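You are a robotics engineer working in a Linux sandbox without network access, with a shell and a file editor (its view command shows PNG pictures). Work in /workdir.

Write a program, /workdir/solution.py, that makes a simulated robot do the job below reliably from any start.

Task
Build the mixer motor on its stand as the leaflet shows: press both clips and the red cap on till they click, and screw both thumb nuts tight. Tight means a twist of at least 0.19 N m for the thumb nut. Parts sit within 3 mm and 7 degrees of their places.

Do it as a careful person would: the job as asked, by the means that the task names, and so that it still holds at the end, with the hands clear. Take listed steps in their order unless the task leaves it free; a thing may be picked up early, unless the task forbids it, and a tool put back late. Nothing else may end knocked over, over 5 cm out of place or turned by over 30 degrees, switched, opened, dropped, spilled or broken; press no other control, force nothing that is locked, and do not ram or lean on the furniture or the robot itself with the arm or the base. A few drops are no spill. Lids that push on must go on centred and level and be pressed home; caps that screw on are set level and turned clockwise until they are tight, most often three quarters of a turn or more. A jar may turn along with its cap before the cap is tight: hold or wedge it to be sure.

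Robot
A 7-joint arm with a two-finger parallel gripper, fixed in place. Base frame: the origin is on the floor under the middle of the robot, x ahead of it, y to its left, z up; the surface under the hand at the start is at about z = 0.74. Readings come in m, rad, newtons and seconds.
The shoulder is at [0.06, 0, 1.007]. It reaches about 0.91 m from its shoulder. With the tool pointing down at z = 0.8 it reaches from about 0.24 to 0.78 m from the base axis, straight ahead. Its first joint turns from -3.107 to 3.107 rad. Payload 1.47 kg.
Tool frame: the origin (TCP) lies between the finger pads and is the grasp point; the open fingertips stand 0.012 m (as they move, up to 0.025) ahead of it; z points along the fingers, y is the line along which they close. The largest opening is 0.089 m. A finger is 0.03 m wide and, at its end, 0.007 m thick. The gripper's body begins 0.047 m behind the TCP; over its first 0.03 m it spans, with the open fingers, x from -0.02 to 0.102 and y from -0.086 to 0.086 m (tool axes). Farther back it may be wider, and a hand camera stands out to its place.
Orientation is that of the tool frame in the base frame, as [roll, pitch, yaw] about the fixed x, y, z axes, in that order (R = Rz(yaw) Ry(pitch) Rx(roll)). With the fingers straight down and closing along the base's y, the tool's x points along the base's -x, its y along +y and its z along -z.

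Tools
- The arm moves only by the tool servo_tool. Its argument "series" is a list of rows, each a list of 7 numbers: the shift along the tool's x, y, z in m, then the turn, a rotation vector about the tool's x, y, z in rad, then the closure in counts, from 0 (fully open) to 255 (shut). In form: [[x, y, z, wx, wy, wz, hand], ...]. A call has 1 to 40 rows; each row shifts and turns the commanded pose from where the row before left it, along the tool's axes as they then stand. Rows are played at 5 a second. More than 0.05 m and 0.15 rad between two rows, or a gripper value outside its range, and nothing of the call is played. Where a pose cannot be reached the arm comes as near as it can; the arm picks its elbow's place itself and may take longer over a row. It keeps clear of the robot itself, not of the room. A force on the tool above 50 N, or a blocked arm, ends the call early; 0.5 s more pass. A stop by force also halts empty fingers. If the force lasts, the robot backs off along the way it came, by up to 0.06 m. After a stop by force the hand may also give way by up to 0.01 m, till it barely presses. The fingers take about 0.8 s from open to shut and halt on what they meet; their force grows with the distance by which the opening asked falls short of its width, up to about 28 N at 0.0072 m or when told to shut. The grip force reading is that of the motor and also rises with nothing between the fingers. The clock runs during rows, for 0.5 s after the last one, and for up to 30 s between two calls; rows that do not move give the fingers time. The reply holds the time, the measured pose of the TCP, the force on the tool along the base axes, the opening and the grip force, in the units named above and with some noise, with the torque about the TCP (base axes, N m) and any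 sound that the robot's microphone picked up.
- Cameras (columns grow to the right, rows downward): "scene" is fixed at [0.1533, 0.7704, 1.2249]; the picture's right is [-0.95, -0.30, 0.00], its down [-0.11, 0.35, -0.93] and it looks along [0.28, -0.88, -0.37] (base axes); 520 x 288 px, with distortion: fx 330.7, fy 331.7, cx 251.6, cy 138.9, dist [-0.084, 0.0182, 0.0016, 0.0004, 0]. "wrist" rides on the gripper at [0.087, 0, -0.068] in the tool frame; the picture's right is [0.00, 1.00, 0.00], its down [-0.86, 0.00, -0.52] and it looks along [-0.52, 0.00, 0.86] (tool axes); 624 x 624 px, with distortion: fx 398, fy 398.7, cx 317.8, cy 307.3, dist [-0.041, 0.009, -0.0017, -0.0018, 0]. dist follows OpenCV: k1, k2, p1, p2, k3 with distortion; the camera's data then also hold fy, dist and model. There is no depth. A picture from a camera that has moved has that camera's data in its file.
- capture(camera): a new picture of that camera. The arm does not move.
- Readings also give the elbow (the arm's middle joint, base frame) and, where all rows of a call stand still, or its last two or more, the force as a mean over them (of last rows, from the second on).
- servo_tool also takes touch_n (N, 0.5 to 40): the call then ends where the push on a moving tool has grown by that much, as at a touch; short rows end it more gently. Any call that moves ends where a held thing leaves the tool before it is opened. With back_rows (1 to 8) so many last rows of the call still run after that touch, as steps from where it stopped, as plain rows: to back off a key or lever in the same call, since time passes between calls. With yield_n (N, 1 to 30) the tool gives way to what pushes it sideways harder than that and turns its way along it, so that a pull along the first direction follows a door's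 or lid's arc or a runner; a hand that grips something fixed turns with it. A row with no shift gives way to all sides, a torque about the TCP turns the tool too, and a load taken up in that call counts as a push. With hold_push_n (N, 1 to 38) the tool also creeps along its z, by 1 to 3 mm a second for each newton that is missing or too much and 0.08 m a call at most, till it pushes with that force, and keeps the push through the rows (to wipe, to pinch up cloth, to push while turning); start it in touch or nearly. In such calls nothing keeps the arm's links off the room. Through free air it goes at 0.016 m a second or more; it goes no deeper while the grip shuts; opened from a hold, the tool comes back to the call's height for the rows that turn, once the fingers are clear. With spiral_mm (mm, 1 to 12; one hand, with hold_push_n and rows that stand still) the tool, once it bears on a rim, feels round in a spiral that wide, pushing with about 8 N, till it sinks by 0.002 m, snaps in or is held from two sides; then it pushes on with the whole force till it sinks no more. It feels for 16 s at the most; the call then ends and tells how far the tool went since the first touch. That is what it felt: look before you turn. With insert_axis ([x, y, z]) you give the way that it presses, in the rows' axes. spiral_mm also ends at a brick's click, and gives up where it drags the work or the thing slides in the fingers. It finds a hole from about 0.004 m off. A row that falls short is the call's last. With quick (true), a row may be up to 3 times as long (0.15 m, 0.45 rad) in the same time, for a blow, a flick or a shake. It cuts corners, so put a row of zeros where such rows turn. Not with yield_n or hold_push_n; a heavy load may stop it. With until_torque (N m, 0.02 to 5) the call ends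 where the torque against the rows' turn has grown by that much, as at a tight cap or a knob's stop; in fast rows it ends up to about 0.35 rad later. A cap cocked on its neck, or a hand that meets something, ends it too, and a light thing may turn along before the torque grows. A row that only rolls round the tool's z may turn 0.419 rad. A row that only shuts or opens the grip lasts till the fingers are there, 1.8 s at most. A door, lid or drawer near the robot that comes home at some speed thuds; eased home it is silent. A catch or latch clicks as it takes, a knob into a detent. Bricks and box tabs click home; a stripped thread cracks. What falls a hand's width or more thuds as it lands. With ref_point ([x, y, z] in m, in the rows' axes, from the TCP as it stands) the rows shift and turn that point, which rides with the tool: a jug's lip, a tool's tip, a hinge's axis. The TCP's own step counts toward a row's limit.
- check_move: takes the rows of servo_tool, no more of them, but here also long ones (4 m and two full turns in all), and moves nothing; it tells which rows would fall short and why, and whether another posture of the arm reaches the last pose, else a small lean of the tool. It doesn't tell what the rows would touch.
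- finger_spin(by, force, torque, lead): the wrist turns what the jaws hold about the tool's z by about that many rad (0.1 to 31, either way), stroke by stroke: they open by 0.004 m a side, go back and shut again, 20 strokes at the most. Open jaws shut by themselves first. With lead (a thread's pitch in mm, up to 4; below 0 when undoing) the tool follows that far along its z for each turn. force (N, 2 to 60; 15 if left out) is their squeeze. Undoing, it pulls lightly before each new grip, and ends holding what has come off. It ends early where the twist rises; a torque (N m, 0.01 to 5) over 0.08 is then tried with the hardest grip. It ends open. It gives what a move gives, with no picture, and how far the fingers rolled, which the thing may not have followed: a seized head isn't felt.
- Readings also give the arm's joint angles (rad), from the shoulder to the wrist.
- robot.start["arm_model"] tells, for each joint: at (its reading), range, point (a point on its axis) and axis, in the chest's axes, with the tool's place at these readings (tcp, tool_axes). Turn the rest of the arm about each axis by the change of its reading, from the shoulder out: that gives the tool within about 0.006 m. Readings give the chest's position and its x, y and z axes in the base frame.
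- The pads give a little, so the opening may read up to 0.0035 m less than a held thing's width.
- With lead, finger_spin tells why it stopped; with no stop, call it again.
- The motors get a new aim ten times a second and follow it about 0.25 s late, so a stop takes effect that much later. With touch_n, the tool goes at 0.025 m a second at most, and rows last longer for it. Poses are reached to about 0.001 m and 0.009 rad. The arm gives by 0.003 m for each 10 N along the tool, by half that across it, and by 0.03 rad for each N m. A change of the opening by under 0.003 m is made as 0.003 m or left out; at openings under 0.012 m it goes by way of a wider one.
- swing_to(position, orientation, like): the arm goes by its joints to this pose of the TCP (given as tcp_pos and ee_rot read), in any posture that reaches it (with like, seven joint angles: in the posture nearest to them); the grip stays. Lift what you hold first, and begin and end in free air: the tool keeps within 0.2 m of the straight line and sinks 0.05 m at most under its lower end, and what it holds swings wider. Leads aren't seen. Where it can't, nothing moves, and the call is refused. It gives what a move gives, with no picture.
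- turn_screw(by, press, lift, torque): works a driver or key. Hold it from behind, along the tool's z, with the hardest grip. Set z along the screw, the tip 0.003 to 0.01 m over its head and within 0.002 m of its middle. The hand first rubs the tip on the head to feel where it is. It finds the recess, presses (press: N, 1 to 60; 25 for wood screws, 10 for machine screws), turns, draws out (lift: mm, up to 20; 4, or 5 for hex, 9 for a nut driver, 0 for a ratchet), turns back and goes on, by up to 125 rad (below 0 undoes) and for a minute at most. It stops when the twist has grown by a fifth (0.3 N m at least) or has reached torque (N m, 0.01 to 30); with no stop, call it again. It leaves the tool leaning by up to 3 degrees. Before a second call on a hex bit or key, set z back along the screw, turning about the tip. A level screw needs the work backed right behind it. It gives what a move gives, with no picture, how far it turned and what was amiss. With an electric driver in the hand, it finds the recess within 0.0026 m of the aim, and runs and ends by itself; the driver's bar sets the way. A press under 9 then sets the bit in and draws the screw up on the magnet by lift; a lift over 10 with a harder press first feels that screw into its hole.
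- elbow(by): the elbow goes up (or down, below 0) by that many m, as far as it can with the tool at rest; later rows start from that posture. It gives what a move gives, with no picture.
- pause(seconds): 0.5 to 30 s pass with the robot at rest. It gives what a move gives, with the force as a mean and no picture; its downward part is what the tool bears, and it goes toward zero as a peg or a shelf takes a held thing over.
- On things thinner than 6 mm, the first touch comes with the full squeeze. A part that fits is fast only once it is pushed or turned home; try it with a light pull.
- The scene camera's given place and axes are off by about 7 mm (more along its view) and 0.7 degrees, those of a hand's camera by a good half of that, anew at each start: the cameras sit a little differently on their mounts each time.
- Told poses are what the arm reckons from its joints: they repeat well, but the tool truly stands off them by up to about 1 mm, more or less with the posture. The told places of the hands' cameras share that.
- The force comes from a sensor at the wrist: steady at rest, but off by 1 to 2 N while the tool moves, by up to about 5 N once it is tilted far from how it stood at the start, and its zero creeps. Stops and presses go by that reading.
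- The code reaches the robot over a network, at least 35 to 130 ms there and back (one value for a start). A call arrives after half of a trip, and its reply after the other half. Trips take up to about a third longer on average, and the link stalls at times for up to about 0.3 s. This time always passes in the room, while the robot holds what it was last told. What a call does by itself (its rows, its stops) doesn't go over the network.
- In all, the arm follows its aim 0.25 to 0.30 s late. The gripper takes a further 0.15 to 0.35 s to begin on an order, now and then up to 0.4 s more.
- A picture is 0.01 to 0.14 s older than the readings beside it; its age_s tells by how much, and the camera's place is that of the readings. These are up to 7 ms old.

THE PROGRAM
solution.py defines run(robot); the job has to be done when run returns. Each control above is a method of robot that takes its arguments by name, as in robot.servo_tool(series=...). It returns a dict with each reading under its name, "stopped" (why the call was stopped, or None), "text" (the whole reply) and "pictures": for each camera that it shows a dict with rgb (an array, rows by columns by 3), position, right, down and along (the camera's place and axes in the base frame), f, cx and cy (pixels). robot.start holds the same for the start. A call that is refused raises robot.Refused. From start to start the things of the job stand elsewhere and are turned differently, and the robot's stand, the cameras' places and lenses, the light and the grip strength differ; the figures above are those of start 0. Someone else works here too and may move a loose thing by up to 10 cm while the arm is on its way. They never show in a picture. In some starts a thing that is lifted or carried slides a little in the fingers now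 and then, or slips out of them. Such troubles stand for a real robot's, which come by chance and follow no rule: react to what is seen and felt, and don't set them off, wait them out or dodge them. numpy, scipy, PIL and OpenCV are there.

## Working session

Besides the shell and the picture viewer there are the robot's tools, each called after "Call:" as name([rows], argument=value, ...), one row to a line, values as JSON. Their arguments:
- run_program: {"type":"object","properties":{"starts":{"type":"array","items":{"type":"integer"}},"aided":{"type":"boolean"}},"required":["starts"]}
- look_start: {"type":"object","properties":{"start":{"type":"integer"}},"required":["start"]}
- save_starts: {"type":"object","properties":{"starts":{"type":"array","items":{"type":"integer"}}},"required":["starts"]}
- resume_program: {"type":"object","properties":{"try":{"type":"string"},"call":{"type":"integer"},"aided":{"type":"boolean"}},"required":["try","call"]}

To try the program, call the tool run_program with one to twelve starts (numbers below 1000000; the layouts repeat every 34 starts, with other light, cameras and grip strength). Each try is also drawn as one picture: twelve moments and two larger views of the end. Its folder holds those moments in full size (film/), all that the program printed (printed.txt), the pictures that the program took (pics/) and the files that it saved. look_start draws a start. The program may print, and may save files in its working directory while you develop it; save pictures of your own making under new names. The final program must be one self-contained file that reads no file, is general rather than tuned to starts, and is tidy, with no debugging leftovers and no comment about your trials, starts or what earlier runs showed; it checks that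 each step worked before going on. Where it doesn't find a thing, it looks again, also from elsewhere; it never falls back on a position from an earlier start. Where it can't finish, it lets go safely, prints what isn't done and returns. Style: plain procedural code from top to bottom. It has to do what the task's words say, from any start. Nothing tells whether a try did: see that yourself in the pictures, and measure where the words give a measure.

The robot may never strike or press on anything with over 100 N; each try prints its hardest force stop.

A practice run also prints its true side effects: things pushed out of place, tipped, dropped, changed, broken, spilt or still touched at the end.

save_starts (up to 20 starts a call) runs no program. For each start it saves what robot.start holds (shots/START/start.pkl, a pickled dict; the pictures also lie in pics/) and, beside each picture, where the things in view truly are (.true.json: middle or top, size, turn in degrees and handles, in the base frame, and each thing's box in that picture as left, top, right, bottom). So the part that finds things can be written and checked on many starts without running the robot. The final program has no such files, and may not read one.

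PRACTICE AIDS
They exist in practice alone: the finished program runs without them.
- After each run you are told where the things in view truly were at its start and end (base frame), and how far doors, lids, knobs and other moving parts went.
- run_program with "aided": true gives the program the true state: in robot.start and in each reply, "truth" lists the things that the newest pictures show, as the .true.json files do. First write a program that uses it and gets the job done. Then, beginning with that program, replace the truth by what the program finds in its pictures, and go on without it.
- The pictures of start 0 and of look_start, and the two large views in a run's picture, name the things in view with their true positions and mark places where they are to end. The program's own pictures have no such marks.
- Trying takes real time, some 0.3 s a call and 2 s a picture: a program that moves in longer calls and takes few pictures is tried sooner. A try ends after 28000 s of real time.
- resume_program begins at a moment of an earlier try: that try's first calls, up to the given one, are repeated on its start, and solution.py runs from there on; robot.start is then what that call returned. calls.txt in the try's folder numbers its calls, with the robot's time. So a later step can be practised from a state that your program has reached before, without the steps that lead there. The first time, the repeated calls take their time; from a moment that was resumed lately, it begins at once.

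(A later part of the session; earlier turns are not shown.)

```bash
cd /workdir && cat src/60_plan.py; cat export.py exp_main.py
```

```text
# ---------------------------------------------------------------- planning how to take a part and set it down

LEANS = (0, 10, -10, 20, -20, 25, -25, 30, -30, 35, -35, 40, -40, 45, 50, 55, 60)
# Where the middle of a grip may lie on the pad, counted from the middle of the fingertip.
PAD_PLACES = np.array([(x, 0, -depth) for x in np.arange(-15, 15.1, 1.5)
                       for depth in (-11, -9, -7, -5.5, *np.arange(-4, 7, 0.7), 8, 10, 13, 16)], np.float32)
OFF_AXIS = (PAD_PLACES[:, 0] != 0) | (PAD_PLACES[:, 2] < -4.5)
FACE_PLACES = np.array(list(itertools.product(np.linspace(-1, 1, 7), np.linspace(-1, 1, 15))))
SIDEWAYS = np.arange(-22, 23, 2.0)
TIP_ROOM = 0.6
EASY = 19
MARGIN_COSTS = np.array([2.5, 1.5, 1.5])


def squared(kind, T):
    """The same pose, with a round part spun so that its y axis is level."""
    tilt = between(Z, T[:3, 2])
    if not kind.round:
        return T
    if 2 < tilt < 178:
        return frame(T[:3, 3], rot(Z, heading(T[:3, 2])) @ rot(Y, tilt))
    R = rot(Y, 180 * (tilt > 90))
    return frame(T[:3, 3], turn_onto(R[:, 2], T[:3, 2]) @ R)


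def site(job, part, T, fall=0.0, ground=None, steady=True):
    """A place where a part lies or is to lie. fall is how far above it the part may be let go."""
    bare = ground or obstacles(job, [part])
    return Record(pose=squared(part.kind, T), fall=fall, steady=steady, seat=None, rooms={}, postures={}, picks=None,
                  bare=bare, full=obstacles(job, extra=[(part.kind.model.solids, T)], over=bare))


def lean_of(R):
    return between(R[:3, 2], -Z)


def hand_room(where, T, width, gap, offsets):
    """For the tool at T plus each offset: its height over all that is below it, and the same with three wider margins."""
    level = unit(np.cross(T[:3, 1], Z))
    shifts = (SIDEWAYS[:, None, None] * level).astype(np.float32)

    def near(points):
        P = apply(T, points).astype(np.float32)
        return P[height_over(where.full(35), P[:, None]) < 30]

    def least(P, ground):
        heights = height_over(ground, P + shifts) if len(P) else np.full(len(shifts), 30.0)
        return np.interp(offsets @ level, SIDEWAYS, heights) + offsets[..., 2]

    shut, opened, rest = map(near, (hand_points(round(width))[0], *hand_points(round(width + 2 * gap))))
    room = np.min([least(shut, where.bare(1)) - TIP_ROOM, least(opened, where.full(1)) - TIP_ROOM,
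                   least(rest, where.full(3)) - 3], 0)
    return room, np.array([least(opened[::2], where.bare(2)), least(opened[::2], where.bare(4)), least(rest[::2], where.bare(8)) - 8])


def room_at(where, R, centre, width, gap):
    """The TCP and the hand's room for each place on the pad that a grip's middle may take."""
    key = (R * 200).round().astype(int).tobytes(), centre.round().astype(int).tobytes(), width, gap
    if key not in where.rooms:
        T, offsets = frame(centre - tip_ahead(width) * R[:, 2], R), -PAD_PLACES @ R.T
        where.rooms[key] = T[:3, 3] + offsets, *hand_room(where, T, width, gap, offsets)
    return where.rooms[key]


def posture_cost(job, where, T):
    """What speaks against the arm's posture at T: infinite unless it can work there and straight above."""
    key = (T[:3, :3] * 200).round().astype(int).tobytes(), (T[:3, 3] / 15).round().astype(int).tobytes()
    if key not in where.postures:
        joints = posture(job, T)
        good = (joints is not None and arm_room(job, where.full, joints) > 0
                and posture(job, shifted(T, 70 * Z), joints) is not None)
        where.postures[key] = 5 * abs(joints[2]) if good else np.inf
    return where.postures[key]


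def rough_grips(kind, T):
    """Grips right across a small part at T in any direction; they serve to fetch it out of a corner."""
    up, skin, found = T[2, :3], kind.skin - kind.middle, []
    for angle in range(0, 180, 15) if kind.radius < 20 else ():
        axes = turn_onto(Z, up) @ rot(Z, angle)
        low, high = (skin @ axes).min(0), (skin @ axes).max(0)
        width, beside, height = (high - low).round(1).tolist()
        centre = kind.middle + axes @ (low + high) / 2 + (height / 2 - 2.5) * up
        found.append(grip(centre, axes[:, 0], width, (beside / 7, 0), 8 + width / 10, up, True))
    return found


def pinches(kind, T):
    """The ways to set the hand to a part at T with the line of closing level, the plainest first."""
    found = []
    for grip_ in kind.grips + rough_grips(kind, T):
        lines = [grip_.across, -grip_.across] if grip_.across is not None else [rot(Z, a) @ X for a in range(0, 360, 15)]
        for line in lines:
            y = T[:3, :3] @ line
            if abs(y[2]) < 0.2:
                z = unit(y * y[2] - Z)
                sag = 0.25 * np.linalg.norm(T[:2, :3] @ (grip_.centre - kind.middle)) * (kind is ARMATURE)
                found += [Record(grip=grip_, line=line, R=np.c_[np.cross(y, z), y, z] @ rot(Y, lean), costs=None,
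                                 cost=grip_.cost + (lean / 22) ** 2 + 8 * abs(y[2]) + sag) for lean in LEANS]
    return sorted(found, key=lambda pinch: pinch.cost)


def pinch_costs(job, kind, start, pinch):
    """For each place on the pad, what speaks against taking the part so: infinite where it can't be done."""
    if pinch.costs is None:
        grip_, T = pinch.grip, start.pose
        to_tool, centre = pinch.R.T @ T[:3, :3], apply(T, grip_.centre)
        costs, pinch.gaps = np.full(len(PAD_PLACES), np.inf), np.zeros(len(PAD_PLACES))
        for gap, extra in [(6, 0), (3, 1.5)] + [(11, 1)] * int(grip_.width == 59 and tilt_of(kind, T) > 45):
            pinch.origins, pinch.room, ample = room_at(start, pinch.R, centre, grip_.width, gap)
            now = np.where(pinch.room > 0, extra + MARGIN_COSTS @ (ample < 0), np.inf)
            pinch.gaps[now < costs] = gap
            costs = np.minimum(costs, now)
        places = PAD_PLACES[costs < np.inf]
        spans = np.array([np.cross(grip_.up, pinch.line), grip_.up]) * np.array(grip_.reach)[:, None]
        face = FACE_PLACES @ spans @ to_tool.T + places[:, None]
        inward = np.minimum(14.5 - np.abs(face[..., 0]), -1.5 - face[..., 2])
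        bite = inward.min(1) if grip_.rough else inward.max(1)
        held_at = np.sum(face * (inward > 0)[..., None], 1) / np.maximum(np.sum(inward > 0, 1), 1)[:, None]
        lever = np.linalg.norm(np.cross(held_at - places - (kind.middle - grip_.centre) @ to_tool.T, to_tool[:, 2]), axis=1)
        skin = (kind.skin - grip_.centre) @ to_tool.T
        skin = skin[np.abs(skin[:, 1]) > grip_.width / 2 + 1.2]
        good = bite > 1.4
        if len(skin):
            skin = skin[::len(skin) // 300 + 1] + (places[good] + tip_ahead(grip_.width) * Z)[:, None]
            good[good] = distance_to(fingers(grip_.width), skin).min(1) > 1.5
        costs[costs < np.inf] += np.where(good, 12 / np.clip(bite, 1, 12) + 0.04 * np.abs(places[:, 0]) + 0.01 * lever, np.inf)
        if costs.min() < np.inf:
            costs += posture_cost(job, start, frame(pinch.origins[costs.argmin()], pinch.R))
        pinch.costs = costs
    return pinch.costs


def alike_poses(kind, T):
    """All poses in which a part counts as being at T."""
    spins = [frame(R=rot(Z, a)) for a in range(0, 360, 15)] if kind.round else [np.eye(4)]
    return [T @ S @ spin for S in kind.same for spin in spins]


def best_move(job, kind, start, goal, limit=30.0):
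    """The best way to take a part at one site and set it down at another, or None."""
    start.picks = start.picks or pinches(kind, start.pose)
    ends, best = np.array(alike_poses(kind, goal.pose)), None
    screwed, level = kind is NUT and goal.seat is not None, ends[:, 2, :3] @ start.pose[2, :3] > 0.7
    for pinch in start.picks:
        if pinch.cost + 1 > limit:
            break
        if pinch.grip.rough and goal.seat:
            continue
        turn = angle_of(job.aim[:3, :3].T @ pinch.R) / 150
        turned = ends[:, :3, :3] @ start.pose[:3, :3].T @ pinch.R
        leans = np.degrees(np.arccos(np.clip(-turned[:, 2, 2], -1, 1)))
        plain = pinch.cost + turn + (leans / 22) ** 2 + (3 - np.einsum("nij,ij->n", turned, pinch.R)) / 6
        for i in np.argsort(plain):
            if leans[i] > (1 if screwed else 66) or abs(turned[i, 2, 1]) > 0.3 or plain[i] + 1 > limit or pinch.grip.rough and not level[i]:
                continue
            if plain[i] + pinch_costs(job, kind, start, pinch).min() > limit:
                break
            origins, room, ample = room_at(goal, turned[i], apply(ends[i], pinch.grip.centre), pinch.grip.width, 3)
            lift = np.maximum(-room, 0)
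            costs = plain[i] + pinch.costs + 5 * lift / (goal.fall + 2) + MARGIN_COSTS @ (ample + lift < 0)
            costs[(lift > goal.fall) | screwed & OFF_AXIS] = np.inf
            j = costs.argmin()
            if costs[j] < limit:
                costs[j] += posture_cost(job, goal, frame(origins[j] + lift[j] * Z, turned[i]))
            if costs[j] < limit:
                limit = costs[j]
                best = Record(cost=costs[j], start=start, goal=goal, end=ends[i], pick=frame(pinch.origins[j], pinch.R), grip=pinch.grip,
                              gap=pinch.gaps[j], lift=lift[j], place=frame(origins[j] + lift[j] * Z, turned[i]), room=pinch.room[j])
    return best


def free_spots(job, part, ground, count=4):
    """Level places with room round them, within easy reach and away from the stand."""
    x, y = np.meshgrid(np.arange(MAT_LOW[0] + 50, MAT_HIGH[0] - 50, 8), np.arange(MAT_LOW[1] + 45, 120, 8))
    i, j = (x - MAP_LOW[0]).astype(int), (y - MAP_LOW[1]).astype(int)
    level, reach, ground = job.floor[i, j], int(part.kind.radius + 8), obstacles(job, extra=job.keep_clear, over=ground)
    flat = (ground(reach)[i, j] < level + 0.5) & (-widened(-job.floor, reach)[i, j] > level - 0.5) & (level < 13)
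    shoulder = shoulder_place(job)
    worth = -np.abs(np.hypot(x - shoulder[0], y - shoulder[1]) - 500) / 100 - 3 * (np.hypot(x, y) < 140) - 0.5 * (level > 1)
    for margin, height in ((reach + 15, 10), (reach + 35, 10), (80, 20), (120, 40), (170, 60)):
        worth += ground(margin)[i, j] < height
    spots = []
    for place in np.dstack([x, y, level])[flat][np.argsort(-worth[flat])]:
        if len(spots) < count and all(np.linalg.norm(place - other) > 70 for other in spots):
            spots.append(place)
    return spots


def tilt_of(kind, T):
    """How far a part at T is from standing as it does in the motor."""
    return min(between((T @ S)[:3, 2], Z) for S in kind.same)


def rest_sites(job, part, T, spots, ground, upright_only=False):
    """Places to set a part down on the way, those that leave it nearest to upright first."""
    kind = part.kind
    rests = [(turn_onto(up, Z), steady) for ups, steady in ((kind.rests, True), (kind.poised, False)) for up in ups]
    for R, steady in sorted(rests, key=lambda rest: round(tilt_of(kind, frame(R=rest[0]))))[kind is ARMATURE:1 if upright_only else None]:
        if tilt_of(kind, frame(R=R)) < tilt_of(kind, T) + (30 if steady else -60):
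            yaws = (0,) if kind.round and abs(R[2, 2]) > 0.99 else (0, 90, 180, 270, 45, 135, 225, 315)
            for spot in spots:
                poses = []
                for yaw in yaws:
                    pose = laid(job, kind, rot(Z, heading(shoulder_way(job, spot)) + yaw) @ R, spot)
                    if all(difference(kind, pose, other)[1] > 5 for other in poses):
                        poses.append(pose)
                        yield site(job, part, pose, 5.0, ground, steady)


def seat_site(job, part, seat, ground):
    goal = site(job, part, seat.pose, seat.fall, ground)
    goal.seat = seat
    return goal


def next_move(job, part, seat, ground=None):
    """Straight to the seat if that is easy; else, or with no seat, to a resting place from which the way is open."""
    kind, ground = part.kind, ground or obstacles(job, [part])
    start = site(job, part, part.pose, ground=ground)
    goal = seat and seat_site(job, part, seat, ground)
    direct = goal and best_move(job, kind, start, goal)
    if direct and direct.cost < EASY:
        return direct
    spots, fallback = free_spots(job, part, ground), None
    for rest in rest_sites(job, part, part.pose, spots, ground):
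        move = best_move(job, kind, start, rest)
        if move and (not goal or not rest.steady or best_move(job, kind, rest, goal, EASY) or tilt_of(kind, rest.pose) > 5 and any(
                best_move(job, kind, rest, later) for later in rest_sites(job, part, rest.pose, spots[:2], ground, True))):
            return move if not direct or move.cost < direct.cost else direct
        if move and not fallback and tilt_of(kind, rest.pose) < tilt_of(kind, part.pose) - 30:
            fallback = move
        if all(pinch.costs is not None and pinch.costs.min() == np.inf for pinch in start.picks):
            break
    return direct or fallback


def loose_parts(job, near=np.zeros(3)):
    """The parts that lie at known places and are still to be fitted, the nearest first."""
    parts = [part for part in job.parts if not part.fitted and part.pose is not None]
    return sorted(parts, key=lambda part: np.linalg.norm((middle_of(part.kind, part.pose) - near)[:2]))


def hemmed_in_later(job, part):
    """Tells whether the growing motor would make a part hard to take."""
    last = max(i for i, seat in enumerate(SEATS) if seat.kind is part.kind)
    done = [p for p in job.parts if p is part or all(seat.kind is not p.kind for seat in SEATS[last + 1:])]
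    ground = obstacles(job, done, [(seat.kind.model.solids, seat.pose) for seat in SEATS[:last]])
    move = next_move(job, part, SEATS[last], ground)
    return move is None or move.cost > EASY - 3 or move.grip.rough


def in_the_way(job, part, seat):
    """The loose parts that hinder the move which an empty bench would allow. Keeps the room for that move clear."""
    move = next_move(job, part, seat, obstacles(job, loose_parts(job)))
    if not move:
        return []
    opening = round(move.grip.width + 12)
    job.keep_clear = [(fingers(opening) + linkage(opening) + BODY, T) for T in (move.pick, move.place)]
    hand = np.vstack([apply(T, np.vstack(hand_points(opening))) for T in (move.pick, move.place)])
    return [other for other in loose_parts(job) if other is not part and other.moves < 3 and np.any(
        (np.linalg.norm((hand - middle_of(other.kind, other.pose))[:, :2], axis=1) < min(other.kind.radius, 45) + 6)
        & (hand[:, 2] < apply(other.pose, other.kind.skin)[:, 2].max() + 6))]


def choose_move(job, seat):
    """The next part to be moved, and how: one for the seat, or else one that is in the way of such."""
    wanted = sorted((part for part in loose_parts(job) if part.kind is seat.kind), key=lambda part: part.doubts // 2)
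    for part in wanted:
        move = next_move(job, part, seat)
        if move:
            return part, move
    for part in wanted:
        for other in in_the_way(job, part, seat):
            move = next_move(job, other, None)
            if move:
                other.moves += 1
                return other, move
    job.patience -= 3
    lose(job, wanted[0], f"no way was found to take the {seat.kind.name}")
"""export.py: writes the single-file solution.py from src/*.py"""
import glob,re,subprocess
s=''.join(open(f).read().rstrip('\n')+'\n\n\n' for f in sorted(glob.glob('/workdir/src/*.py')))
s=''.join(l for l in s.splitlines(True) if not l.rstrip().endswith('#dev'))
s=re.sub(r'\n{4,}','\n\n\n',s).rstrip('\n')+'\n'
compile(s,'solution.py','exec')
open('/workdir/solution.py','w').write(s); print(len(s.splitlines()),'lines')
import sys; sys.path.insert(0,'/workdir')
import lib
from lib import *
import dev, traceback
np.set_printoptions(suppress=True,linewidth=200)
TUMBLE=False
def tumble(job,kind,rng):
    if job.lost_at: search(job,kind)
    part=next(p for p in job.parts if p.kind is kind)
    if part.pose is None: return True
    ground=obstacles(job,[part]); start=site(job,part,part.pose,ground=ground)
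    for spot in free_spots(job,part,ground):
        goal=site(job,part,laid(job,kind,part.pose[:3,:3] if tilt_of(kind,part.pose)<5 else np.eye(3),spot),5.0,ground)
        move=best_move(job,kind,start,goal)
        if move: break
    else: return True
    pick=approach(job,part,move)
    if pick is None: return
    take(job,part,move,pick)
    R=rot(Z,heading(shoulder_way(job,spot))+180+rng.uniform(-30,30))@rot(Y,rng.uniform(*( (5,25) if kind is ARMATURE else (50,80))))@DOWN
    T=frame(spot+Z*(rng.uniform(70,130)+(60 if kind is ARMATURE else 0)),R)
    travel(job,T); job.held=None; part.pose=None; set_fingers(job,90); job.robot.pause(seconds=2)
    job.lost_at.append(spot); rise(job); search(job,kind)
    say(job,'DROPPED',kind.name,None if part.pose is None else (part.pose[2,:3],middle_of(kind,part.pose)-spot,job.robot.miss(kind,part.pose)))
    return True
def run(robot):
    job=dev.start(robot)
    try:
        if not job.parts:
            any(attempt(job,survey) for _ in range(2))
            say(job,'SURVEY',[p.kind.name for p in job.parts if p.pose is None])
            if TUMBLE:
                rng=np.random.default_rng(int(abs(robot.start['tcp_pos'][1])*1e4))
                for kind in (ARMATURE,BAFFLE,STATOR,COLLAR,PLATE,BRIDGE,CAP):
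                    any(attempt(job,tumble,kind,rng) for _ in range(3))
        build(job)
        attempt(job,stand_back)
    except Exception: traceback.print_exc(file=sys.stdout)
    say(job,'END',fitted_count(job))
    print(' '*3000+'.')
```

```bash
cd /workdir && cat src/50_look.py; cat dev.py; cat t35.py t37.py
```

```text
# ---------------------------------------------------------------- looking at the bench

def place_view(job, view):
    """Sets the camera's pose on the bench, and where the hand hides the view."""
    view.pose = job.from_base @ view.told @ job.mount_error
    view.tool = job.from_base @ view.told @ inverse(job.mount)
    view.blockers = view.hand = [(fingers(view.opening - 0.6) + linkage(view.opening) + BODY[:1], view.tool)]
    return view


def look(job):
    view = make_view(job.robot.capture(camera="wrist")["pictures"]["wrist"])
    view.opening = job.opening
    job.mounts.append(inverse(job.tool) @ job.from_base @ view.told)
    if not job.calibrated:
        job.mount = frame(np.mean(job.mounts, 0)[:3, 3], Rotation.from_matrix(np.array(job.mounts)[:, :3, :3]).mean().as_matrix())
    place_view(job, view)
    job.robot.keep(view)  #dev
    return view


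def view_pose(job, target, distance, facing, lean):
    """The tool's pose that has the target in the middle of the picture.

    The camera stands off the tool toward the heading `facing`; lean swings the fingers that way.
    """
    R = rot(Z, facing + 180) @ rot(Y, lean) @ DOWN
    return frame(target - R @ (job.mount[:3, 3] + distance * job.mount[:3, 2]), R)


def look_from(job, poses):
    """Takes a picture from the first of these poses that is free and in reach. Gives it in a list, or none."""
    ground, points = obstacles(job, [job.held]), load_points(job)
    for T in poses:
        joints = posture(job, T)
        if joints is not None and arm_room(job, ground, joints) > 10 and height_over(ground(10), apply(T, points)) > 20:
            travel(job, T)
            return [look(job)]
    return []


def look_at(job, target, distance, turns=(0,), leans=(31,)):
    outward = heading(shoulder_way(job, target))
    return look_from(job, (view_pose(job, target, distance + farther, outward + turn, lean)
                           for farther, lean, turn in itertools.product((0, 40, 90), leans, turns)))


def rebase(job, T, views):
    """Makes the pose T the origin of the bench axes."""
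    back = inverse(T)
    job.from_base, job.aim, job.tool = back @ job.from_base, back @ job.aim, back @ job.tool
    for view in views:
        place_view(job, view)


def locate_stand(job):
    """Looks down on the bench from high up, ever farther to the sides, till the stand is found."""
    shoulder = shoulder_place(job) * (1, 1, 0)
    ahead = heading(job.tool[:3, 3] - shoulder)
    glide(job, shifted(job.aim, max(390 - job.aim[2, 3], 0) * Z))
    for height, aside in itertools.product((500, 440), (0, -40, 40, -80, 80)):
        T = view_pose(job, shoulder + 500 * rot(Z, ahead + aside) @ X, height, ahead + aside, 31)
        swing(job, T, posture(job, T))
        view = look(job)
        stand, match = find_stand(view, shoulder)
        if match > 0.45:
            rebase(job, stand, [view])
            return view
    give_up("the stand was not found")


def pad_edges(job, views):
    """Where the tip and the far edge of each open pad show: their middles on the hand, pixels and normals."""
    y, z = views[0].opening / 2 + 0.4, tip_ahead(views[0].opening)
    camera = Record(**{**vars(views[0]), "pose": job.mount @ job.mount_error})
    tone, steps, found = np.mean([view.tone for view in views], (0, 3)), np.arange(-14, 14, 0.25), []
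    for k, (a, b) in itertools.product(SIDES, [((10, y, z - 1.8), (-10, y, z - 1.8)), ((-14.9, y, z - 6), (-14.9, y, z - 30))]):
        P = np.linspace(a, b, 13) * (1, k, 1)
        pixels, normals = edge_pixels(camera, np.eye(4), P, k * unit(P[0] - P[1]))
        profile = sample(tone, pixels[:, None] + normals[:, None] * steps[:, None]).mean(0)
        found.append((P[6], pixels[6] + normals[6] * steps[2 + np.argmax(profile[4:] - profile[:-4])], normals[6]))
    return camera, *map(np.array, zip(*found))


def calibrate(job, views, with_pads):
    """Finds how the wrist camera truly sits, together with the stand's place, from views of the stand."""
    seen, marks = [], STAND.points[::12]
    for view in views:
        if in_picture(view, project(view, (0, 0, 20)), 60):
            T = sweep(STAND, [frame(R=rot(Z, yaw)) for yaw in (-2, 0, 2)], [view], 4 if with_pads else 12, 1.0)[0][1]
            T, match = fit(STAND, T, [view], (5, 5, 4, 1, 1, 2), (4, 3, 2, 2))
            if match > 0.4:
                seen.append((view, project(view, apply(T, marks))))
    if len(seen) < 3:
        give_up("too few good views of the stand")
    camera, pads, pixels, normals = pad_edges(job, views)

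    def misses(x):
        error, stand = nudged(np.eye(4), x[:6]), nudged(np.eye(4), np.r_[x[6:9], 0, 0, x[9]])
        camera.pose = job.mount @ error
        out = [x[:6] / (4, 4, 4, 0.5, 0.5, 0.5), [x[10]]]
        out += [((project(camera, pads) - pixels) * normals).sum(1) * with_pads] * 40
        for view, wanted in seen:
            view.pose = job.from_base @ view.told @ error
            out.append((project(view, apply(stand, marks * (1 + x[10] / 100))) - wanted).ravel())
        return np.concatenate(out)

    x = least_squares(misses, np.zeros(11), loss="soft_l1", f_scale=0.4).x
    job.mount_error, job.calibrated = nudged(np.eye(4), x[:6]), True
    rebase(job, nudged(np.eye(4), np.r_[x[6:9], 0, 0, x[9]]), views)


def stand_views(job):
    return [view for turns, lean in (((0,), 0), ((115, 95), 5), ((-115, -95), 5))
            for view in look_at(job, 50 * Z, 250, turns, (lean, 15))]


def bench_views(job):
    """Pictures from above that cover the mat."""
    spots = [(-290, -130), (-300, 100), (-60, 0), (280, 90), (280, -130), (0, -150)]
    return [view for x, y in spots for view in look_at(job, np.array([x, y, 0.0]), 300, (0,), (22, 10, 35, 0, 45))]


def begin(robot):
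    model = robot.start["arm_model"]
    chest = frame(np.array(robot.start["chest position"]) * 1000)
    arm = Record(chest=chest, at=np.array(model["at"]), limits=np.array(model["range"]),
                 points=np.array(model["point"]) * 1000, axes=unit(np.array(model["axis"])),
                 tool=frame(np.array(model["tcp"]) * 1000,
                            Rotation.from_matrix(np.array(model["tool_axes"]).T).as_matrix()))
    job = Record(robot=robot, arm=arm, from_base=frame(-MAT_HEIGHT * Z), closure=0, held=None, parts=[], lost_at=[], keep_clear=[],
                 clicked=False, board=BOARD_NEAR, leaflet=LEAFLET_NEAR, mount_error=np.eye(4), calibrated=False)
    note(job, robot.start)
    job.aim = job.tool
    job.mount = inverse(job.tool) @ job.from_base @ make_view(robot.start["pictures"]["wrist"]).told
    job.mounts = [job.mount]
    job.floor = fixture_map(job)
    return job


def views_round(job, place, distance):
    """Two pictures of a place from different sides."""
    return [view for turns in ((25, 0, 60), (-70, -40, 100)) for view in look_at(job, place, distance, turns, (15, 25, 0, 40))]


def all_found(job):
    return all(part.pose is not None for part in job.parts)


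def find_all(job, views, least):
    """Finds the parts that the views show clearly, then takes a closer look at what is in doubt."""
    doubtful = find_parts(job, views, SURE)
    if doubtful:
        for place in doubtful[:6]:
            views += views_round(job, place, 190)
        find_parts(job, views, least)


def find_fixtures(job, views):
    job.board = find_fixture(BOARD, job.board, views, 25)
    job.leaflet = find_fixture(LEAFLET_FOOT, job.leaflet, views, 75)
    job.floor = fixture_map(job)


def search(job, kind):
    """Looks for lost parts: where one was lost, then all over the bench, then closer and from other sides."""
    set_fingers(job, 90)
    near = [view for place in job.lost_at for view in views_round(job, place, 260)]
    job.lost_at = []
    if near:
        forget_moved(job, near)
        find_all(job, near, SURE)
    if all_found(job) and not any(p.kind is kind and p.doubts > 1 for p in loose_parts(job)) or not near and not missing(job, kind):
        return
    views = bench_views(job)
    find_fixtures(job, views)
    forget_moved(job, views)
    find_all(job, views, SURE - 0.06)
    for turns, spots in (((70, 40, 0), itertools.product((-340, -170, 0, 170, 340), (-130, 30))),
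                         ((-70, -40, 0), [(-320, 200), (-230, 220), (-250, -50), (-80, 30), (80, 30), (250, -50), (270, 220), (350, 200)])):
        if missing(job, kind):
            views += [view for x, y in spots for view in look_at(job, np.array([x, y, 0.0]), 230, turns, (15, 30, 0, 45))]
            find_all(job, views, LIKELY)


def missing(job, kind):
    """Tells whether no loose part of a kind has a known place."""
    return not any(p.kind is kind and not p.fitted and p.pose is not None for p in job.parts)


def survey(job):
    """Finds the stand, the board, the leaflet and the parts. Tells that it got through."""
    views = [locate_stand(job)] + stand_views(job)
    bench = bench_views(job)
    views += bench
    for with_pads in (False, True):
        calibrate(job, views, with_pads)
    job.mat = mat_colour(bench)
    find_fixtures(job, views)
    job.parts = [Record(kind=kind, pose=None, fitted=False, doubts=0, moves=0, sure=0.0) for kind in KINDS for _ in range(kind.count)]
    find_all(job, views, SURE - 0.06)
    return True
"""development wrapper: logs calls, keeps pictures"""
import pickle, time, numpy as np, cv2, os, copy
SKIP=('stops so far','stopped','text','time_s','tcp_pos','ee_rot','contact_force','moment','grip_width','grasp_force','joint angles','elbow',"joints allow a turn about the tool's z of",'chest position','chest axes','truth','pictures')
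NAMES={'motor bearing':'bearing','mixer armature':'armature','air baffle':'air baffle','wound stator':'stator','insulating collar':'collar','brush plate':'brush plate','motor brush':'brush','copper choke':'choke','bearing bridge':'bridge','brush clip':'clip','thumb nut':'thumb nut','bearing cap':'red cap'}
class Wrap:
    def __init__(s,robot,verbose=False,n=0):
        s.r=robot; s.Refused=robot.Refused; s.start=robot.start; s.n=n; s.t0=time.time(); s.verbose=verbose; s.job=None; s.truth=robot.start.get('truth')
        s.hook=lambda *a:None; s.log=open('log.txt','w'); os.makedirs('v',exist_ok=True)
    def keep(s,view):
        j=s.job; d=slim(view)
        if j is not None: d['job']=state(j); d['truth']=s.truth
        pickle.dump(d,open(f'v/{s.n}.pkl','wb'))
    def checkpoint(s,job,name): checkpoint(job,name)
    def miss(s,kind,T):
        import lib
        if not s.truth: return ''
        c=lib.middle_of(kind,T); C=[(lib.apply(s.job.from_base,np.array(t['centre'])*1000),t['tilt']) for t in s.truth if NAMES.get(t['name'])==kind.name]
        if not C: return 'T?'
        p,t=min(C,key=lambda p:np.linalg.norm(p[0]-c)); return 'T'+str(np.round(p-c,1)).replace(' ',',').replace(',,',',').replace('[,','[')+(f' tilt{t}' if t else '')
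    def __getattr__(s,name):
        f=getattr(s.r,name)
        def call(**k):
            s.n+=1
            try: r=f(**k)
            except s.Refused as e:
                print(f'[{s.n}] REFUSED {name} {e}',flush=True); raise
            if r.get('truth'): s.truth=r['truth']
            x={a:b for a,b in r.items() if a not in SKIP}
            o={a:b for a,b in k.items() if a not in('series','like','position','orientation')}
            t=f"[{s.n}] {name} {len(k.get('series',[])) or ''} {o or ''} t={r.get('time_s')} rt={time.time()-s.t0:.0f} p={r.get('tcp_pos')} F={r.get('contact_force')} M={r.get('moment')} w={r.get('grip_width')} g={r.get('grasp_force')} q={r.get('joint angles')} {x or ''}" if name!='capture' else f'[{s.n}] capture'
            print(t,file=s.log,flush=True)
            if s.verbose: print('   ',t,flush=True)
            elif x and name!='capture':
                y={a:b for a,b in x.items() if 'force on the tool changed' not in str(a)+str(b) and a not in('mean force','fingers rolled','strokes')}
                if y: print(f'   [{s.n}] {name}',str(y)[:300],flush=True)
            return r
        return call
def slim(v):
    d={k:x for k,x in vars(v).items() if k not in('tone','rgb','colours','fields')}; d['png']=cv2.imencode('.png',v.rgb)[1]; return d
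def fat(d):
    from types import SimpleNamespace
    d=dict(d); rgb=cv2.imdecode(d.pop('png'),1)
    return SimpleNamespace(rgb=rgb,colours=None,fields={},tone=cv2.GaussianBlur(np.sqrt(rgb.astype(np.float32)+12)*20,(0,0),0.7),**d)
def state(job):
    d={k:v for k,v in vars(job).items() if k not in('robot','floor','reply','parts','held')}
    d['parts']=[{**{k:v for k,v in vars(p).items() if k!='seat'},'kind':p.kind.name} for p in job.parts]
    d['held']=next((i for i,p in enumerate(job.parts) if p is job.held),None)
    return d
def restore(d,robot=None,floor=True):
    import lib
    job=lib.Record(**{'keep_clear':[],**d}); K={k.name:k for k in lib.KINDS}
    job.parts=[lib.Record(**{'sure':0.02,**p,'kind':K[p['kind']]}) for p in d['parts']]
    job.held=None if d['held'] is None else job.parts[d['held']]
    job.robot=robot
    if floor: job.floor=lib.fixture_map(job)
    return job
def checkpoint(job,name):
    pickle.dump((job.robot.n,state(job)),open(f'cp_{name}.pkl','wb')); print(f'== checkpoint {name} at call {job.robot.n}',flush=True)
def start(robot,verbose=False):
    import lib, glob
    if robot.start['time_s']>0.5:
        n,d=pickle.load(open('/workdir/'+open("/workdir/resume.txt").read().split()[0],'rb'))
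        n=int((open("/workdir/resume.txt").read().split()+[n])[1]); job=restore(d,Wrap(robot,verbose,n)); lib.note(job,robot.start)
    else: job=lib.begin(Wrap(robot,verbose))
    job.robot.job=job
    return job
from see import *
ims=[]
def crop(run,n,c,half=60,size=330):
    job,v=get(run,n); c=np.array(c,float); h=half*398/np.linalg.norm(c-v.pose[:3,3]); k=size/(2*h); o=project(v,c)-h
    colour_map(job,v); pal=np.array([(0,90,0),(255,255,255),(140,70,20),(255,120,0),(220,200,0),(255,0,0),(0,0,255),(0,0,0)],np.uint8)
    M=np.array([[k,0,-k*o[0]],[0,k,-k*o[1]]])
    return cv2.warpAffine(v.rgb,M,(size,size),flags=cv2.INTER_CUBIC),cv2.warpAffine(pal[v.colours],M,(size,size),flags=cv2.INTER_NEAREST)
if __name__=='__main__':
    A=[crop('023_start37',847,(-235,-92,20)),crop('023_start36',842,(345,122,13)),crop('023_start36',910,(345,122,13))]
    montage([a[0] for a in A]+[a[1] for a in A],3,'tmp/see.png')
from see import *
def views(run,ns):
    G=[get(run,n) for n in ns]; job=G[-1][0]; return job,[g[1] for g in G]
def part_of(job,kind):
    p=[p for p in job.parts if p.kind is kind][0]; p.pose=None; return p
if __name__=='__main__':
  for run,ns,c in (('023_start37',[413,418],[333,-26,7]),('023_start67',[643,645],[-289,-118,16]),('023_start36',[455,460],[-86,-121,6])):
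    job,V=views(run,ns); p=part_of(job,CAP); c=np.array(c,float); S=best_views(job,V,c,21,[p])
    print(run,[round(pose_near(job,CAP,c,S,[turn_onto(u,Z)],8)[0],2) for u in (Z,-Z)])
  for run,ns,c in (('023_start37',[843,847],[-235,-92,23]),('023_start36',[842],[345,122,13]),('023_start36',[908,910],[345,122,13])):
    job,V=views(run,ns); p=part_of(job,BRIDGE); c=np.array(c,float)
    s,T=best_pose(job,p,c,V,10); S=best_views(job,V,c,45,[p]); print(run,round(s,2),middle_of(BRIDGE,T).round(),T[2,:3].round(2),round(overlap(BRIDGE,T,S),2),[x.round().tolist() for x in likely_spots(job,BRIDGE,V)[:3]])
```

```bash
cd /workdir && cat src/40_arm.py
```

```text
# ---------------------------------------------------------------- the arm's kinematics

def forward(job, joints):
    """The tool's pose on the bench, the Jacobian, and a point and the direction of each joint's axis."""
    arm, T = job.arm, job.from_base @ job.arm.chest
    points, axes = np.zeros((7, 3)), np.zeros((7, 3))
    for i in range(7):
        points[i], axes[i] = T[:3, :3] @ arm.points[i] + T[:3, 3], T[:3, :3] @ arm.axes[i]
        R = cv2.Rodrigues(arm.axes[i] * (joints[i] - arm.at[i]))[0]
        T = T @ frame(arm.points[i] - R @ arm.points[i], R)
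    T = T @ arm.tool
    return T, np.vstack([np.cross(axes, T[:3, 3] - points).T, 250 * axes.T]), points, axes


def posture(job, T, near=None):
    """Joint angles with the elbow up that put the tool at T, or None if it is out of comfortable reach.

    With near, they are those that the arm comes to from that posture. The elbow swings aside to spare the last joint.
    """
    based = inverse(job.from_base) @ T
    out = based[:3, 3] - 245 * based[:3, 2] - job.arm.chest[:3, 3] - job.arm.points[1]
    if np.linalg.norm(out) > 735:
        return None
    upright = turn_onto(based[:3, 2], -Z) @ based[:3, :3]
    roll = (heading(out) - heading(upright[:, 0]) + 180) % 360 - 180
    joints = np.array([np.radians(heading(out)), 0.3, 0, 1.9, 0, 0.9, np.radians(roll)] if near is None else near)
    low, high = job.arm.limits.T + [[0.12], [-0.12]]
    low[3], high[3] = 0.5, 2.9
    for _ in range(30):
        now, J, _, _ = forward(job, joints)
        error = np.r_[T[:3, 3] - now[:3, 3], 250 * cv2.Rodrigues(T[:3, :3] @ now[:3, :3].T)[0][:, 0]]
        if np.linalg.norm(error) < 0.5:
            if near is None and abs(joints[6]) > 2.8:
                return posture(job, T, joints + np.sign(joints[6]) * np.array([0.7, 0, -0.8, 0, 0.6, 0, -0.4]))
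            return joints if abs(joints[6]) < 2.95 else None
        J[:, 2] = 0
        step = np.linalg.solve(J.T @ J + 100 * np.eye(7), J.T @ error)
        joints = joints + step * min(1, 0.5 / np.abs(step).max())
        if near is None and abs(joints[4]) > 1.75:
            joints[4:] = joints[4] - np.sign(joints[4]) * np.pi, -joints[5], joints[6] + np.pi
        joints[:6] = np.clip(joints, low, high)[:6]
        joints[6] = (joints[6] + np.pi) % (2 * np.pi) - np.pi if near is None else joints[6]
    return None


def shoulder_place(job):
    return apply(job.from_base @ job.arm.chest, job.arm.points[1])


def shoulder_way(job, point):
    """The level direction from the shoulder to a point."""
    return unit((point - shoulder_place(job)) * (1, 1, 0))


def forearm_points(job, joints):
    """Middles of the balls, FOREARM in radius, that enclose the wrist and the forearm."""
    T, _, points, axes = forward(job, joints)
    wrist, flange = points[5], apply(T, (0, 0, -215))
    return np.array([flange, (flange + wrist) / 2, wrist + 25 * axes[5], wrist - 25 * axes[5]]
                    + [wrist - length * axes[4] for length in (50, 100, 170, 250)])


# ---------------------------------------------------------------- the map of what stands on the bench

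MAP_LOW, MAP_SIZE = np.array([-700.0, -420.0]), (1400, 760)
FOREARM = 56


@functools.lru_cache(None)
def outer_points(solids, step):
    return skin_points(solids, step)


@functools.lru_cache(None)
def hand_points(opening):
    """Points on the fingers, and on the rest of the hand."""
    pads = skin_points(fingers(opening), 2.5)
    return pads.astype(np.float32), np.vstack([skin_points(linkage(opening), 5), outer_points(tuple(BODY), 6)]).astype(np.float32)


def add_to_map(heights, solids, T):
    P = apply(T, outer_points(tuple(solids), 1.0))
    at = np.rint(P[:, :2] - MAP_LOW).astype(int).clip(0, np.array(MAP_SIZE) - 1)
    np.maximum.at(heights, (at[:, 0], at[:, 1]), P[:, 2].astype(np.float32))


def fixture_map(job):
    """Heights, in cells of 1 mm, of the stand, the board, the leaflet, the wall and the next benches."""
    heights = np.zeros(MAP_SIZE, np.float32)
    face = [box(-210, 210, -5, 300, -1, 0), box(-210, 210, 299, 300, -65, 0)]
    for solids, T in ((STAND.solids, np.eye(4)), (BOARD.solids, job.board), (face, job.leaflet)):
        add_to_map(heights, solids, T)
    heights = cv2.morphologyEx(heights, cv2.MORPH_CLOSE, np.ones((3, 3)))
    x, y = MAP_LOW[0] + np.arange(MAP_SIZE[0]), MAP_LOW[1] + np.arange(MAP_SIZE[1])
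    heights[np.ix_(np.abs(x) > MAT_HIGH[0] + 70, y > MAT_LOW[1])] = 90
    heights[np.ix_(np.abs(x) > MAT_HIGH[0] + 70, y > 90)] = 280
    heights[:, y > MAT_HIGH[1]] = 2000
    return heights


def widened(heights, by):
    """The map with everything grown sideways."""
    if by > 12:
        coarse = widened(cv2.dilate(heights, np.ones((5, 5)))[2::5, 2::5], round(by / 5))
        return np.repeat(np.repeat(coarse, 5, 0), 5, 1)
    return cv2.dilate(heights, cv2.getStructuringElement(cv2.MORPH_ELLIPSE, (2 * by + 1, 2 * by + 1)))


def obstacles(job, without=(), extra=(), over=None):
    """A map of everything but the given parts, or another map with more on it.

    Called with a margin, the result gives the heights grown sideways by that.
    """
    heights = (over(0) if over else job.floor).copy()
    loose = [p for p in job.parts if not over and p.pose is not None and not any(p is q for q in without)]
    for solids, T in [(p.kind.model.solids, p.pose) for p in loose] + list(extra):
        add_to_map(heights, solids, T)
    return functools.lru_cache(None)(functools.partial(widened, heights))


def height_over(heights, points):
    """The least height of the points over the map (along the last axis but one)."""
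    i = (points[..., 0] - (MAP_LOW[0] - 0.5)).astype(np.int32).clip(0, MAP_SIZE[0] - 1)
    j = (points[..., 1] - (MAP_LOW[1] - 0.5)).astype(np.int32).clip(0, MAP_SIZE[1] - 1)
    return (points[..., 2] - heights[i, j]).min(-1)


def arm_room(job, ground, joints):
    return height_over(ground(FOREARM), forearm_points(job, joints)) - FOREARM


# ---------------------------------------------------------------- moving

def say(job, *words):  #dev
    print(f"[{getattr(job.robot, 'n', 0)} {job.time:.0f}s]", *[np.round(w, 2) if isinstance(w, (float, np.ndarray)) else w for w in words], flush=True)  #dev


def give_up(why):
    """Breaks off the present attempt."""
    raise RuntimeError(why)


def note(job, reply):
    job.reply = reply
    if "tcp_pos" in reply:
        R = Rotation.from_euler("xyz", reply["ee_rot"]).as_matrix()
        job.tool = job.from_base @ frame(np.array(reply["tcp_pos"]) * 1000, R)
        job.opening = reply["grip_width"] * 1000
        job.time = reply["time_s"]  #dev
        job.joints = np.array(reply["joint angles"])
        job.clicked |= any(word in str(reply.get("heard")) for word in ("snap", "click"))
        if job.held and (abs(job.opening - job.width) > 2.5 or "left the tool" in str(reply["stopped"])):
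            job.aim = job.tool
            give_up(f"the {job.held.kind.name} has slipped")
    return reply


def counts_for(opening):
    return int(np.clip(round(255 - opening * 2.85), 0, 255))


def rows_to(job, start, goal, stride):
    turn = rotvec(start[:3, :3].T @ goal[:3, :3])
    shift = goal[:3, 3] - start[:3, 3]
    n = int(max(np.linalg.norm(shift) / stride, np.linalg.norm(turn) / 0.14)) + 1
    return [[*((start[:3, :3] @ cv2.Rodrigues(turn * i / n)[0]).T @ shift / n / 1000).tolist(),
             *(turn / n).tolist(), job.closure] for i in range(n)]


def glide(job, *goals, stride=45.0, settle=0, **options):
    """Moves the tool through the goals on straight lines. Tells whether it got there without a stop."""
    rows = [row for start, goal in zip((job.aim,) + goals, goals) for row in rows_to(job, start, goal, stride)]
    rows += [[0.0] * 6 + [job.closure]] * settle
    for first in range(0, len(rows), 40):
        if note(job, job.robot.servo_tool(series=rows[first:first + 40], **options))["stopped"]:
            line = unit(goals[-1][:3, 3] - job.aim[:3, 3])
            on_line = shifted(job.aim, line * (line @ (job.tool[:3, 3] - job.aim[:3, 3])))
            near = np.linalg.norm(on_line[:3, 3] - job.tool[:3, 3]) < 2 and angle_of(inverse(on_line) @ job.tool) < 1
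            job.aim = on_line if near else job.tool
            return False
    job.aim = goals[-1]
    return True


def set_fingers(job, opening):
    job.closure = counts_for(opening)
    note(job, job.robot.servo_tool(series=[[0.0] * 6 + [job.closure]]))


def bumped(job):
    """Breaks off after a stop that was not expected, and notes where to look."""
    job.lost_at.append(job.tool[:3, 3] * (1, 1, 0))
    give_up(f"a move was stopped: {job.reply['stopped']}")


def astray(job, by):
    return np.linalg.norm(job.tool[:3, 3] - job.aim[:3, 3]) > by or angle_of(inverse(job.aim) @ job.tool) > 1.5


def swing(job, T, joints):
    based = inverse(job.from_base) @ T
    try:
        reply = job.robot.swing_to(position=(based[:3, 3] / 1000).tolist(), like=joints.tolist(),
                                   orientation=Rotation.from_matrix(based[:3, :3]).as_euler("xyz").tolist())
    except job.robot.Refused:
        way = np.linspace(job.joints, joints, 3 + int(np.abs(joints - job.joints).max() * 5))[1:-1]
        return move_to(job, *[forward(job, q)[0] for q in way], T)
    job.aim = job.tool if note(job, reply)["stopped"] else T
    if reply["stopped"]:
        bumped(job)


def load_points(job):
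    """Points on the hand and on what it holds, in the tool's axes."""
    points = [p[::3] for opening in (job.opening, (255 - job.closure) / 2.85) for p in hand_points(round(opening))]
    if job.held:
        points.append(apply(job.in_hand, outer_points(tuple(job.held.kind.model.solids), 4)))
    return np.vstack(points)


def line_room(heights, points, start, end):
    """The least height of the points over the map as the tool goes straight from one pose to another near it."""
    return height_over(heights, np.linspace(apply(start, points), apply(end, points), 18)).min()


def raised(job, T, joints, z, ground, points):
    """T lifted to the height z, and drawn toward the shoulder as far as it takes to stay in reach."""
    inward = -shoulder_way(job, T[:3, 3])
    for pull in (0, 10, 20, 35, 55, 80, 120, -20, -50):
        high = shifted(T, max(z - T[2, 3], 0) * Z + pull * inward)
        there = posture(job, high, joints)
        if there is not None and (not pull or line_room(ground(3), points, T, high) > 2):
            return high, there
    return None, None


def move_to(job, *goals, **options):
    """Glides through free air."""
    if not glide(job, *goals, **options):
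        bumped(job)
    if astray(job, 1.2):
        glide(job, job.aim, settle=1)
    if astray(job, 1.7):
        say(job, "resync", job.tool[:3, 3] - job.aim[:3, 3], angle_of(inverse(job.aim) @ job.tool))  #dev
        job.aim = job.tool


def clear_height(job, T, points):
    """The height from which on the tool, turned as at T, passes over any loose part."""
    tallest = max([p.kind.top for p in job.parts if not p.fitted and p is not job.held] + [40])
    return tallest + 15 - (points @ T[2, :3]).min()


def descend(job, goal, points):
    """Goes straight to a pose, gently for as far as a part that someone has moved might be in the way."""
    share = (job.aim[2, 3] + 5 - clear_height(job, goal, points)) / max(job.aim[2, 3] - goal[2, 3], 1)
    if share >= 1:
        return move_to(job, goal)
    if share > 0.2:
        move_to(job, shifted(job.aim, share * (goal[:3, 3] - job.aim[:3, 3])))
    move_to(job, goal, touch_n=8)


def swing_ends(job, goal, last, ground, points):
    """Poses over the tool and over the goal, as low as may be, between which the arm can swing with room to spare."""
    over = [clear_height(job, T, points) for T in (job.aim, goal)]
    spares = [(45, 55)] * int(np.abs(last - job.joints)[4:6].max() > 0.7) + [(22, 25), (10, 12)]
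    for least, (beside, below), z in itertools.product((over, (0, 0)), spares, range(0, 480, 20)):
        high, joints = raised(job, goal, last, max(z, least[1]), ground, points)
        start, first = raised(job, job.aim, job.joints, max(z, least[0]), ground, points)
        if start is None and job.aim[2, 3] > z:
            start, first = job.aim, job.joints
        if high is not None and start is not None:
            way = np.linspace(first, joints, 6 + int(np.abs(joints - first).max() * 14))
            if all(height_over(ground(beside), apply(forward(job, q)[0], points)) > below and arm_room(job, ground, q) > 5 for q in way):
                return start, high, joints
    give_up("no free way for the arm")


def travel(job, goal):
    """Brings the tool to a pose in free air: up, across by the joints, and down."""
    ground, points = obstacles(job, [job.held]), load_points(job)
    if angle_of(inverse(job.aim) @ goal) < 9 and np.linalg.norm(goal[:3, 3] - job.aim[:3, 3]) < 170:
        start, high = (shifted(T, (max(job.aim[2, 3], goal[2, 3]) - T[2, 3]) * Z) for T in (job.aim, goal))
        if all(posture(job, T, job.joints) is not None for T in (start, high, goal)):
            if line_room(ground(10), points, job.aim, goal) > 10:
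                return descend(job, goal, points)
            if line_room(ground(6), points, start, high) > 6:
                move_to(job, start, high)
                return descend(job, goal, points)
    last = posture(job, goal)
    if last is None:
        give_up("a pose is out of reach")
    start, high, joints = swing_ends(job, goal, last, ground, points)
    if np.linalg.norm(start[:3, 3] - job.aim[:3, 3]) > 0.1:
        move_to(job, start)
    swing(job, high, joints)
    if np.linalg.norm(goal[:3, 3] - high[:3, 3]) > 0.1:
        descend(job, goal, points)
```

```bash
cd /workdir && cat see.py sm.py | head -80; grep -n "choke" runs/024_start65/printed.txt | head -30 | cut -c1-220
```

```text
"""see.py run call[:what[:half]] ...  -> tmp/see.png ; what = kind name prefix (last fitted/held), 'stand', or 'raw'"""
from lib import *; from tools import *; from measure import overlay; import dev,sys,glob
def get(run,n):
    d=pickle.load(open(f'/workdir/runs/{run}/v/{n}.pkl','rb')); j=d.pop('job'); job=dev.restore(j); v=dev.fat(d); return job,v
def calls(run): return sorted(int(f.split('/')[-1][:-4]) for f in glob.glob(f'/workdir/runs/{run}/v/*.pkl'))
if __name__=='__main__':
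    ims=[]; run=sys.argv[1]; size=400
    for a in sys.argv[2:]:
        if '_start' in a: run=a; continue
        a=a.split(':'); job,v=get(run,int(a[0])); what=a[1] if len(a)>1 else 'raw'
        if what=='raw': ims.append(cv2.resize(v.rgb,(size,size),interpolation=cv2.INTER_AREA)); continue
        plain=what.endswith('-'); what=what.rstrip('-')
        if what=='stand': m,T,c,r=STAND,np.eye(4),70*Z,90; w=[STAND]
        else:
            P=[p for p in job.parts if what in p.kind.name and p.pose is not None]
            pose=lambda p: v.tool@job.in_hand if p is job.held else p.pose
            p=min(P,key=lambda p: np.linalg.norm(middle_of(p.kind,pose(p))-apply(v.tool,(0,0,40)))); m,T=p.kind.model,pose(p); c,r=middle_of(p.kind,T),p.kind.radius; w=[p]
        half=float(a[2]) if len(a)>2 else r*1.25
        v2=aimed(job,v,c,1.3*r+8,w); h=half*398/np.linalg.norm(c-v.pose[:3,3])
        if plain:
            k=size/(2*h); o=project(v,c)-h; ims.append(cv2.warpAffine(v.rgb,np.array([[k,0,-k*o[0]],[0,k,-k*o[1]]]),(size,size),flags=cv2.INTER_CUBIC))
        else: ims.append(overlay(v2,[(m,T)],project(v,c),h,size))
    montage(ims,min(len(ims),3),'/workdir/tmp/see.png')
"""compact summary of runs: sm.py RUN... ; shows only what is out of the ordinary"""
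import sys,re,glob,os
W=int(os.environ.get('W',900))
def num(s): return [float(x) for x in re.findall(r'-?\d+\.?\d*(?:e-?\d+)?',s)]
for run in sys.argv[1:]:
  for d in sorted(glob.glob(f'/workdir/runs/{run}*')):
    out=[]; 
    for l in open(d+'/printed.txt'):
        l=re.sub(' +',' ',l.strip()); m=re.match(r'\[(\d+) (\d+)s\] (\w+) ?(.*)',l)
        if not m:
            if l.startswith('== checkpoint'): out.append('|'+l.split()[2])
            elif l.startswith('Trying again'): out.append('!'+l[14:60])
            elif 'heard' in l and 'stopped' not in l:
                if 'snap' not in l: out.append('~'+l.split("'")[3])
            elif len(l)>2 and 'first touch' not in l and 'left the tool' not in l: out.append('?'+l[:70])
            continue
        n,t,k,r=m.groups()
        if k=='PLAN':
            a=r.split(' w ')[0].rsplit(' ',1); ll=num(r.split('lean')[1])
            out.append(f"{a[0].split()[-1][:5]}@{n}"+('' if 'seat' in r else '>rest')+(f"(c{float(a[1]):.0f} L{ll[0]:.0f}>{ll[1]:.0f})" if float(a[1])>12 else ''))
        elif k=='hold':
            v=num(r.split('T')[0])
            if max(map(abs,v[2:5]))>2 or max(map(abs,v[5:7]))>2 or max(v[:2])<.4: out.append(f'hold{v}')
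        elif k in('yield','spiral','blocked','resync','lift','forget'): out.append(f'{k}@{n}:{r[:5] if k in ("yield","lift") else r[:18]}')
        elif k=='press': out.append('press'+r[0]+f'{num(r)[3]:.0f}')
        elif k=='spin': out.append(f'spin{num(r)[0]:.0f}z{num(r)[3]:.0f}')
        elif k=='inspect':
            v=num(r.split('true')[0]); T=num(r.split('true')[1])
            if v[0]<.42 or v[1]>v[0]+.08 or (T and max(map(abs,T[:3]))>2.6) or len(T)>3: out.append(f'insp@{n}:{v[0]}/{v[1]} T{T}')
        elif k=='DROPPED': out.append('DROP '+re.sub(r'array|[() ]','',r)[:90])
        elif k in('END','SURVEY'): out.append(f'{k} {r} {t}s' if k=='END' else r)
    out=[o for i,o in enumerate(out) if i==0 or o!=out[i-1]]
    s=' '.join(out)
    s=re.sub(r'\|\d+ \w+@\d+( \w+@\d+)? (?=\|)','',s)
    print(d.split('/')[-1],s if len(s)<W else s[:W//2]+' ... '+s[-W//2:],'\n')
12:[25 33s] find choke [0.76 0.   0.57] [[-101.0, -83.0, 6.0], [-214.0, 193.0, 9.0]]
14:[25 33s] PLAN choke 18.71 w 10.6 lean 45 45 lift 4.7 [-174.   -112.     27.37]
86:[200 294s] PLAN choke 2.15 w 10.6 lean 0 0 lift 0.0 seat
96:[227 326s] PLAN choke 16.15 w 10.6 lean 45 45 lift 0.0 [ 154. -160.    0.]
99:Trying again: the choke is no longer where it was.
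100:[248 362s] find choke [0.   0.11 0.   0.18 0.  ] []
101:[262 376s] find choke [0.12 0.25 0.3  0.18 0.  ] []
102:[272 394s] find choke [0.12 0.18 0.   0.24 0.08] []
103:[301 425s] find choke [0.44 0.23 0.24 0.14 0.18] [[-214.0, 193.0, 11.0]]
104:[309 436s] find choke [0.   0.37 0.15 0.21 0.23] []
105:[335 464s] find choke [0.   0.   0.14 0.43 0.15] [[-214.0, 193.0, 9.0]]
106:[345 479s] find choke [0.   0.3  0.16 0.04 0.  ] []
107:Trying again: the choke was not found.
108:[363 499s] find choke [0.51 0.26 0.19 0.18 0.15] [[-214.0, 193.0, 9.0]]
109:[381 530s] find choke [0.   0.1  0.18 0.26 0.29] []
110:[409 560s] find choke [0.   0.21 0.2  0.2  0.1 ] []
111:[434 591s] find choke [0.   0.09 0.16 0.21 0.15] []
112:Trying again: the choke was not found.
113:[452 611s] find choke [0.17 0.55] [[-213.0, 193.0, 9.0]]
114:[452 611s] PLAN choke 17.64 w 10.6 lean 50 50 lift 0.0 [ 154. -160.    0.]
117:Trying again: the choke is no longer where it was.
118:[472 650s] find choke [0.   0.22 0.   0.   0.1 ] []
119:[486 666s] find choke [0.15 0.26 0.26 0.   0.29] []
120:[498 686s] find choke [0.15 0.26 0.   0.   0.05] []
121:[527 715s] find choke [0.2  0.46 0.25 0.15 0.2 ] [[-214.0, 194.0, 9.0]]
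122:[536 730s] find choke [0.   0.17 0.   0.2  0.1 ] []
123:[561 761s] find choke [0.   0.21 0.07 0.13 0.2 ] []
124:Trying again: the choke was not found.
```

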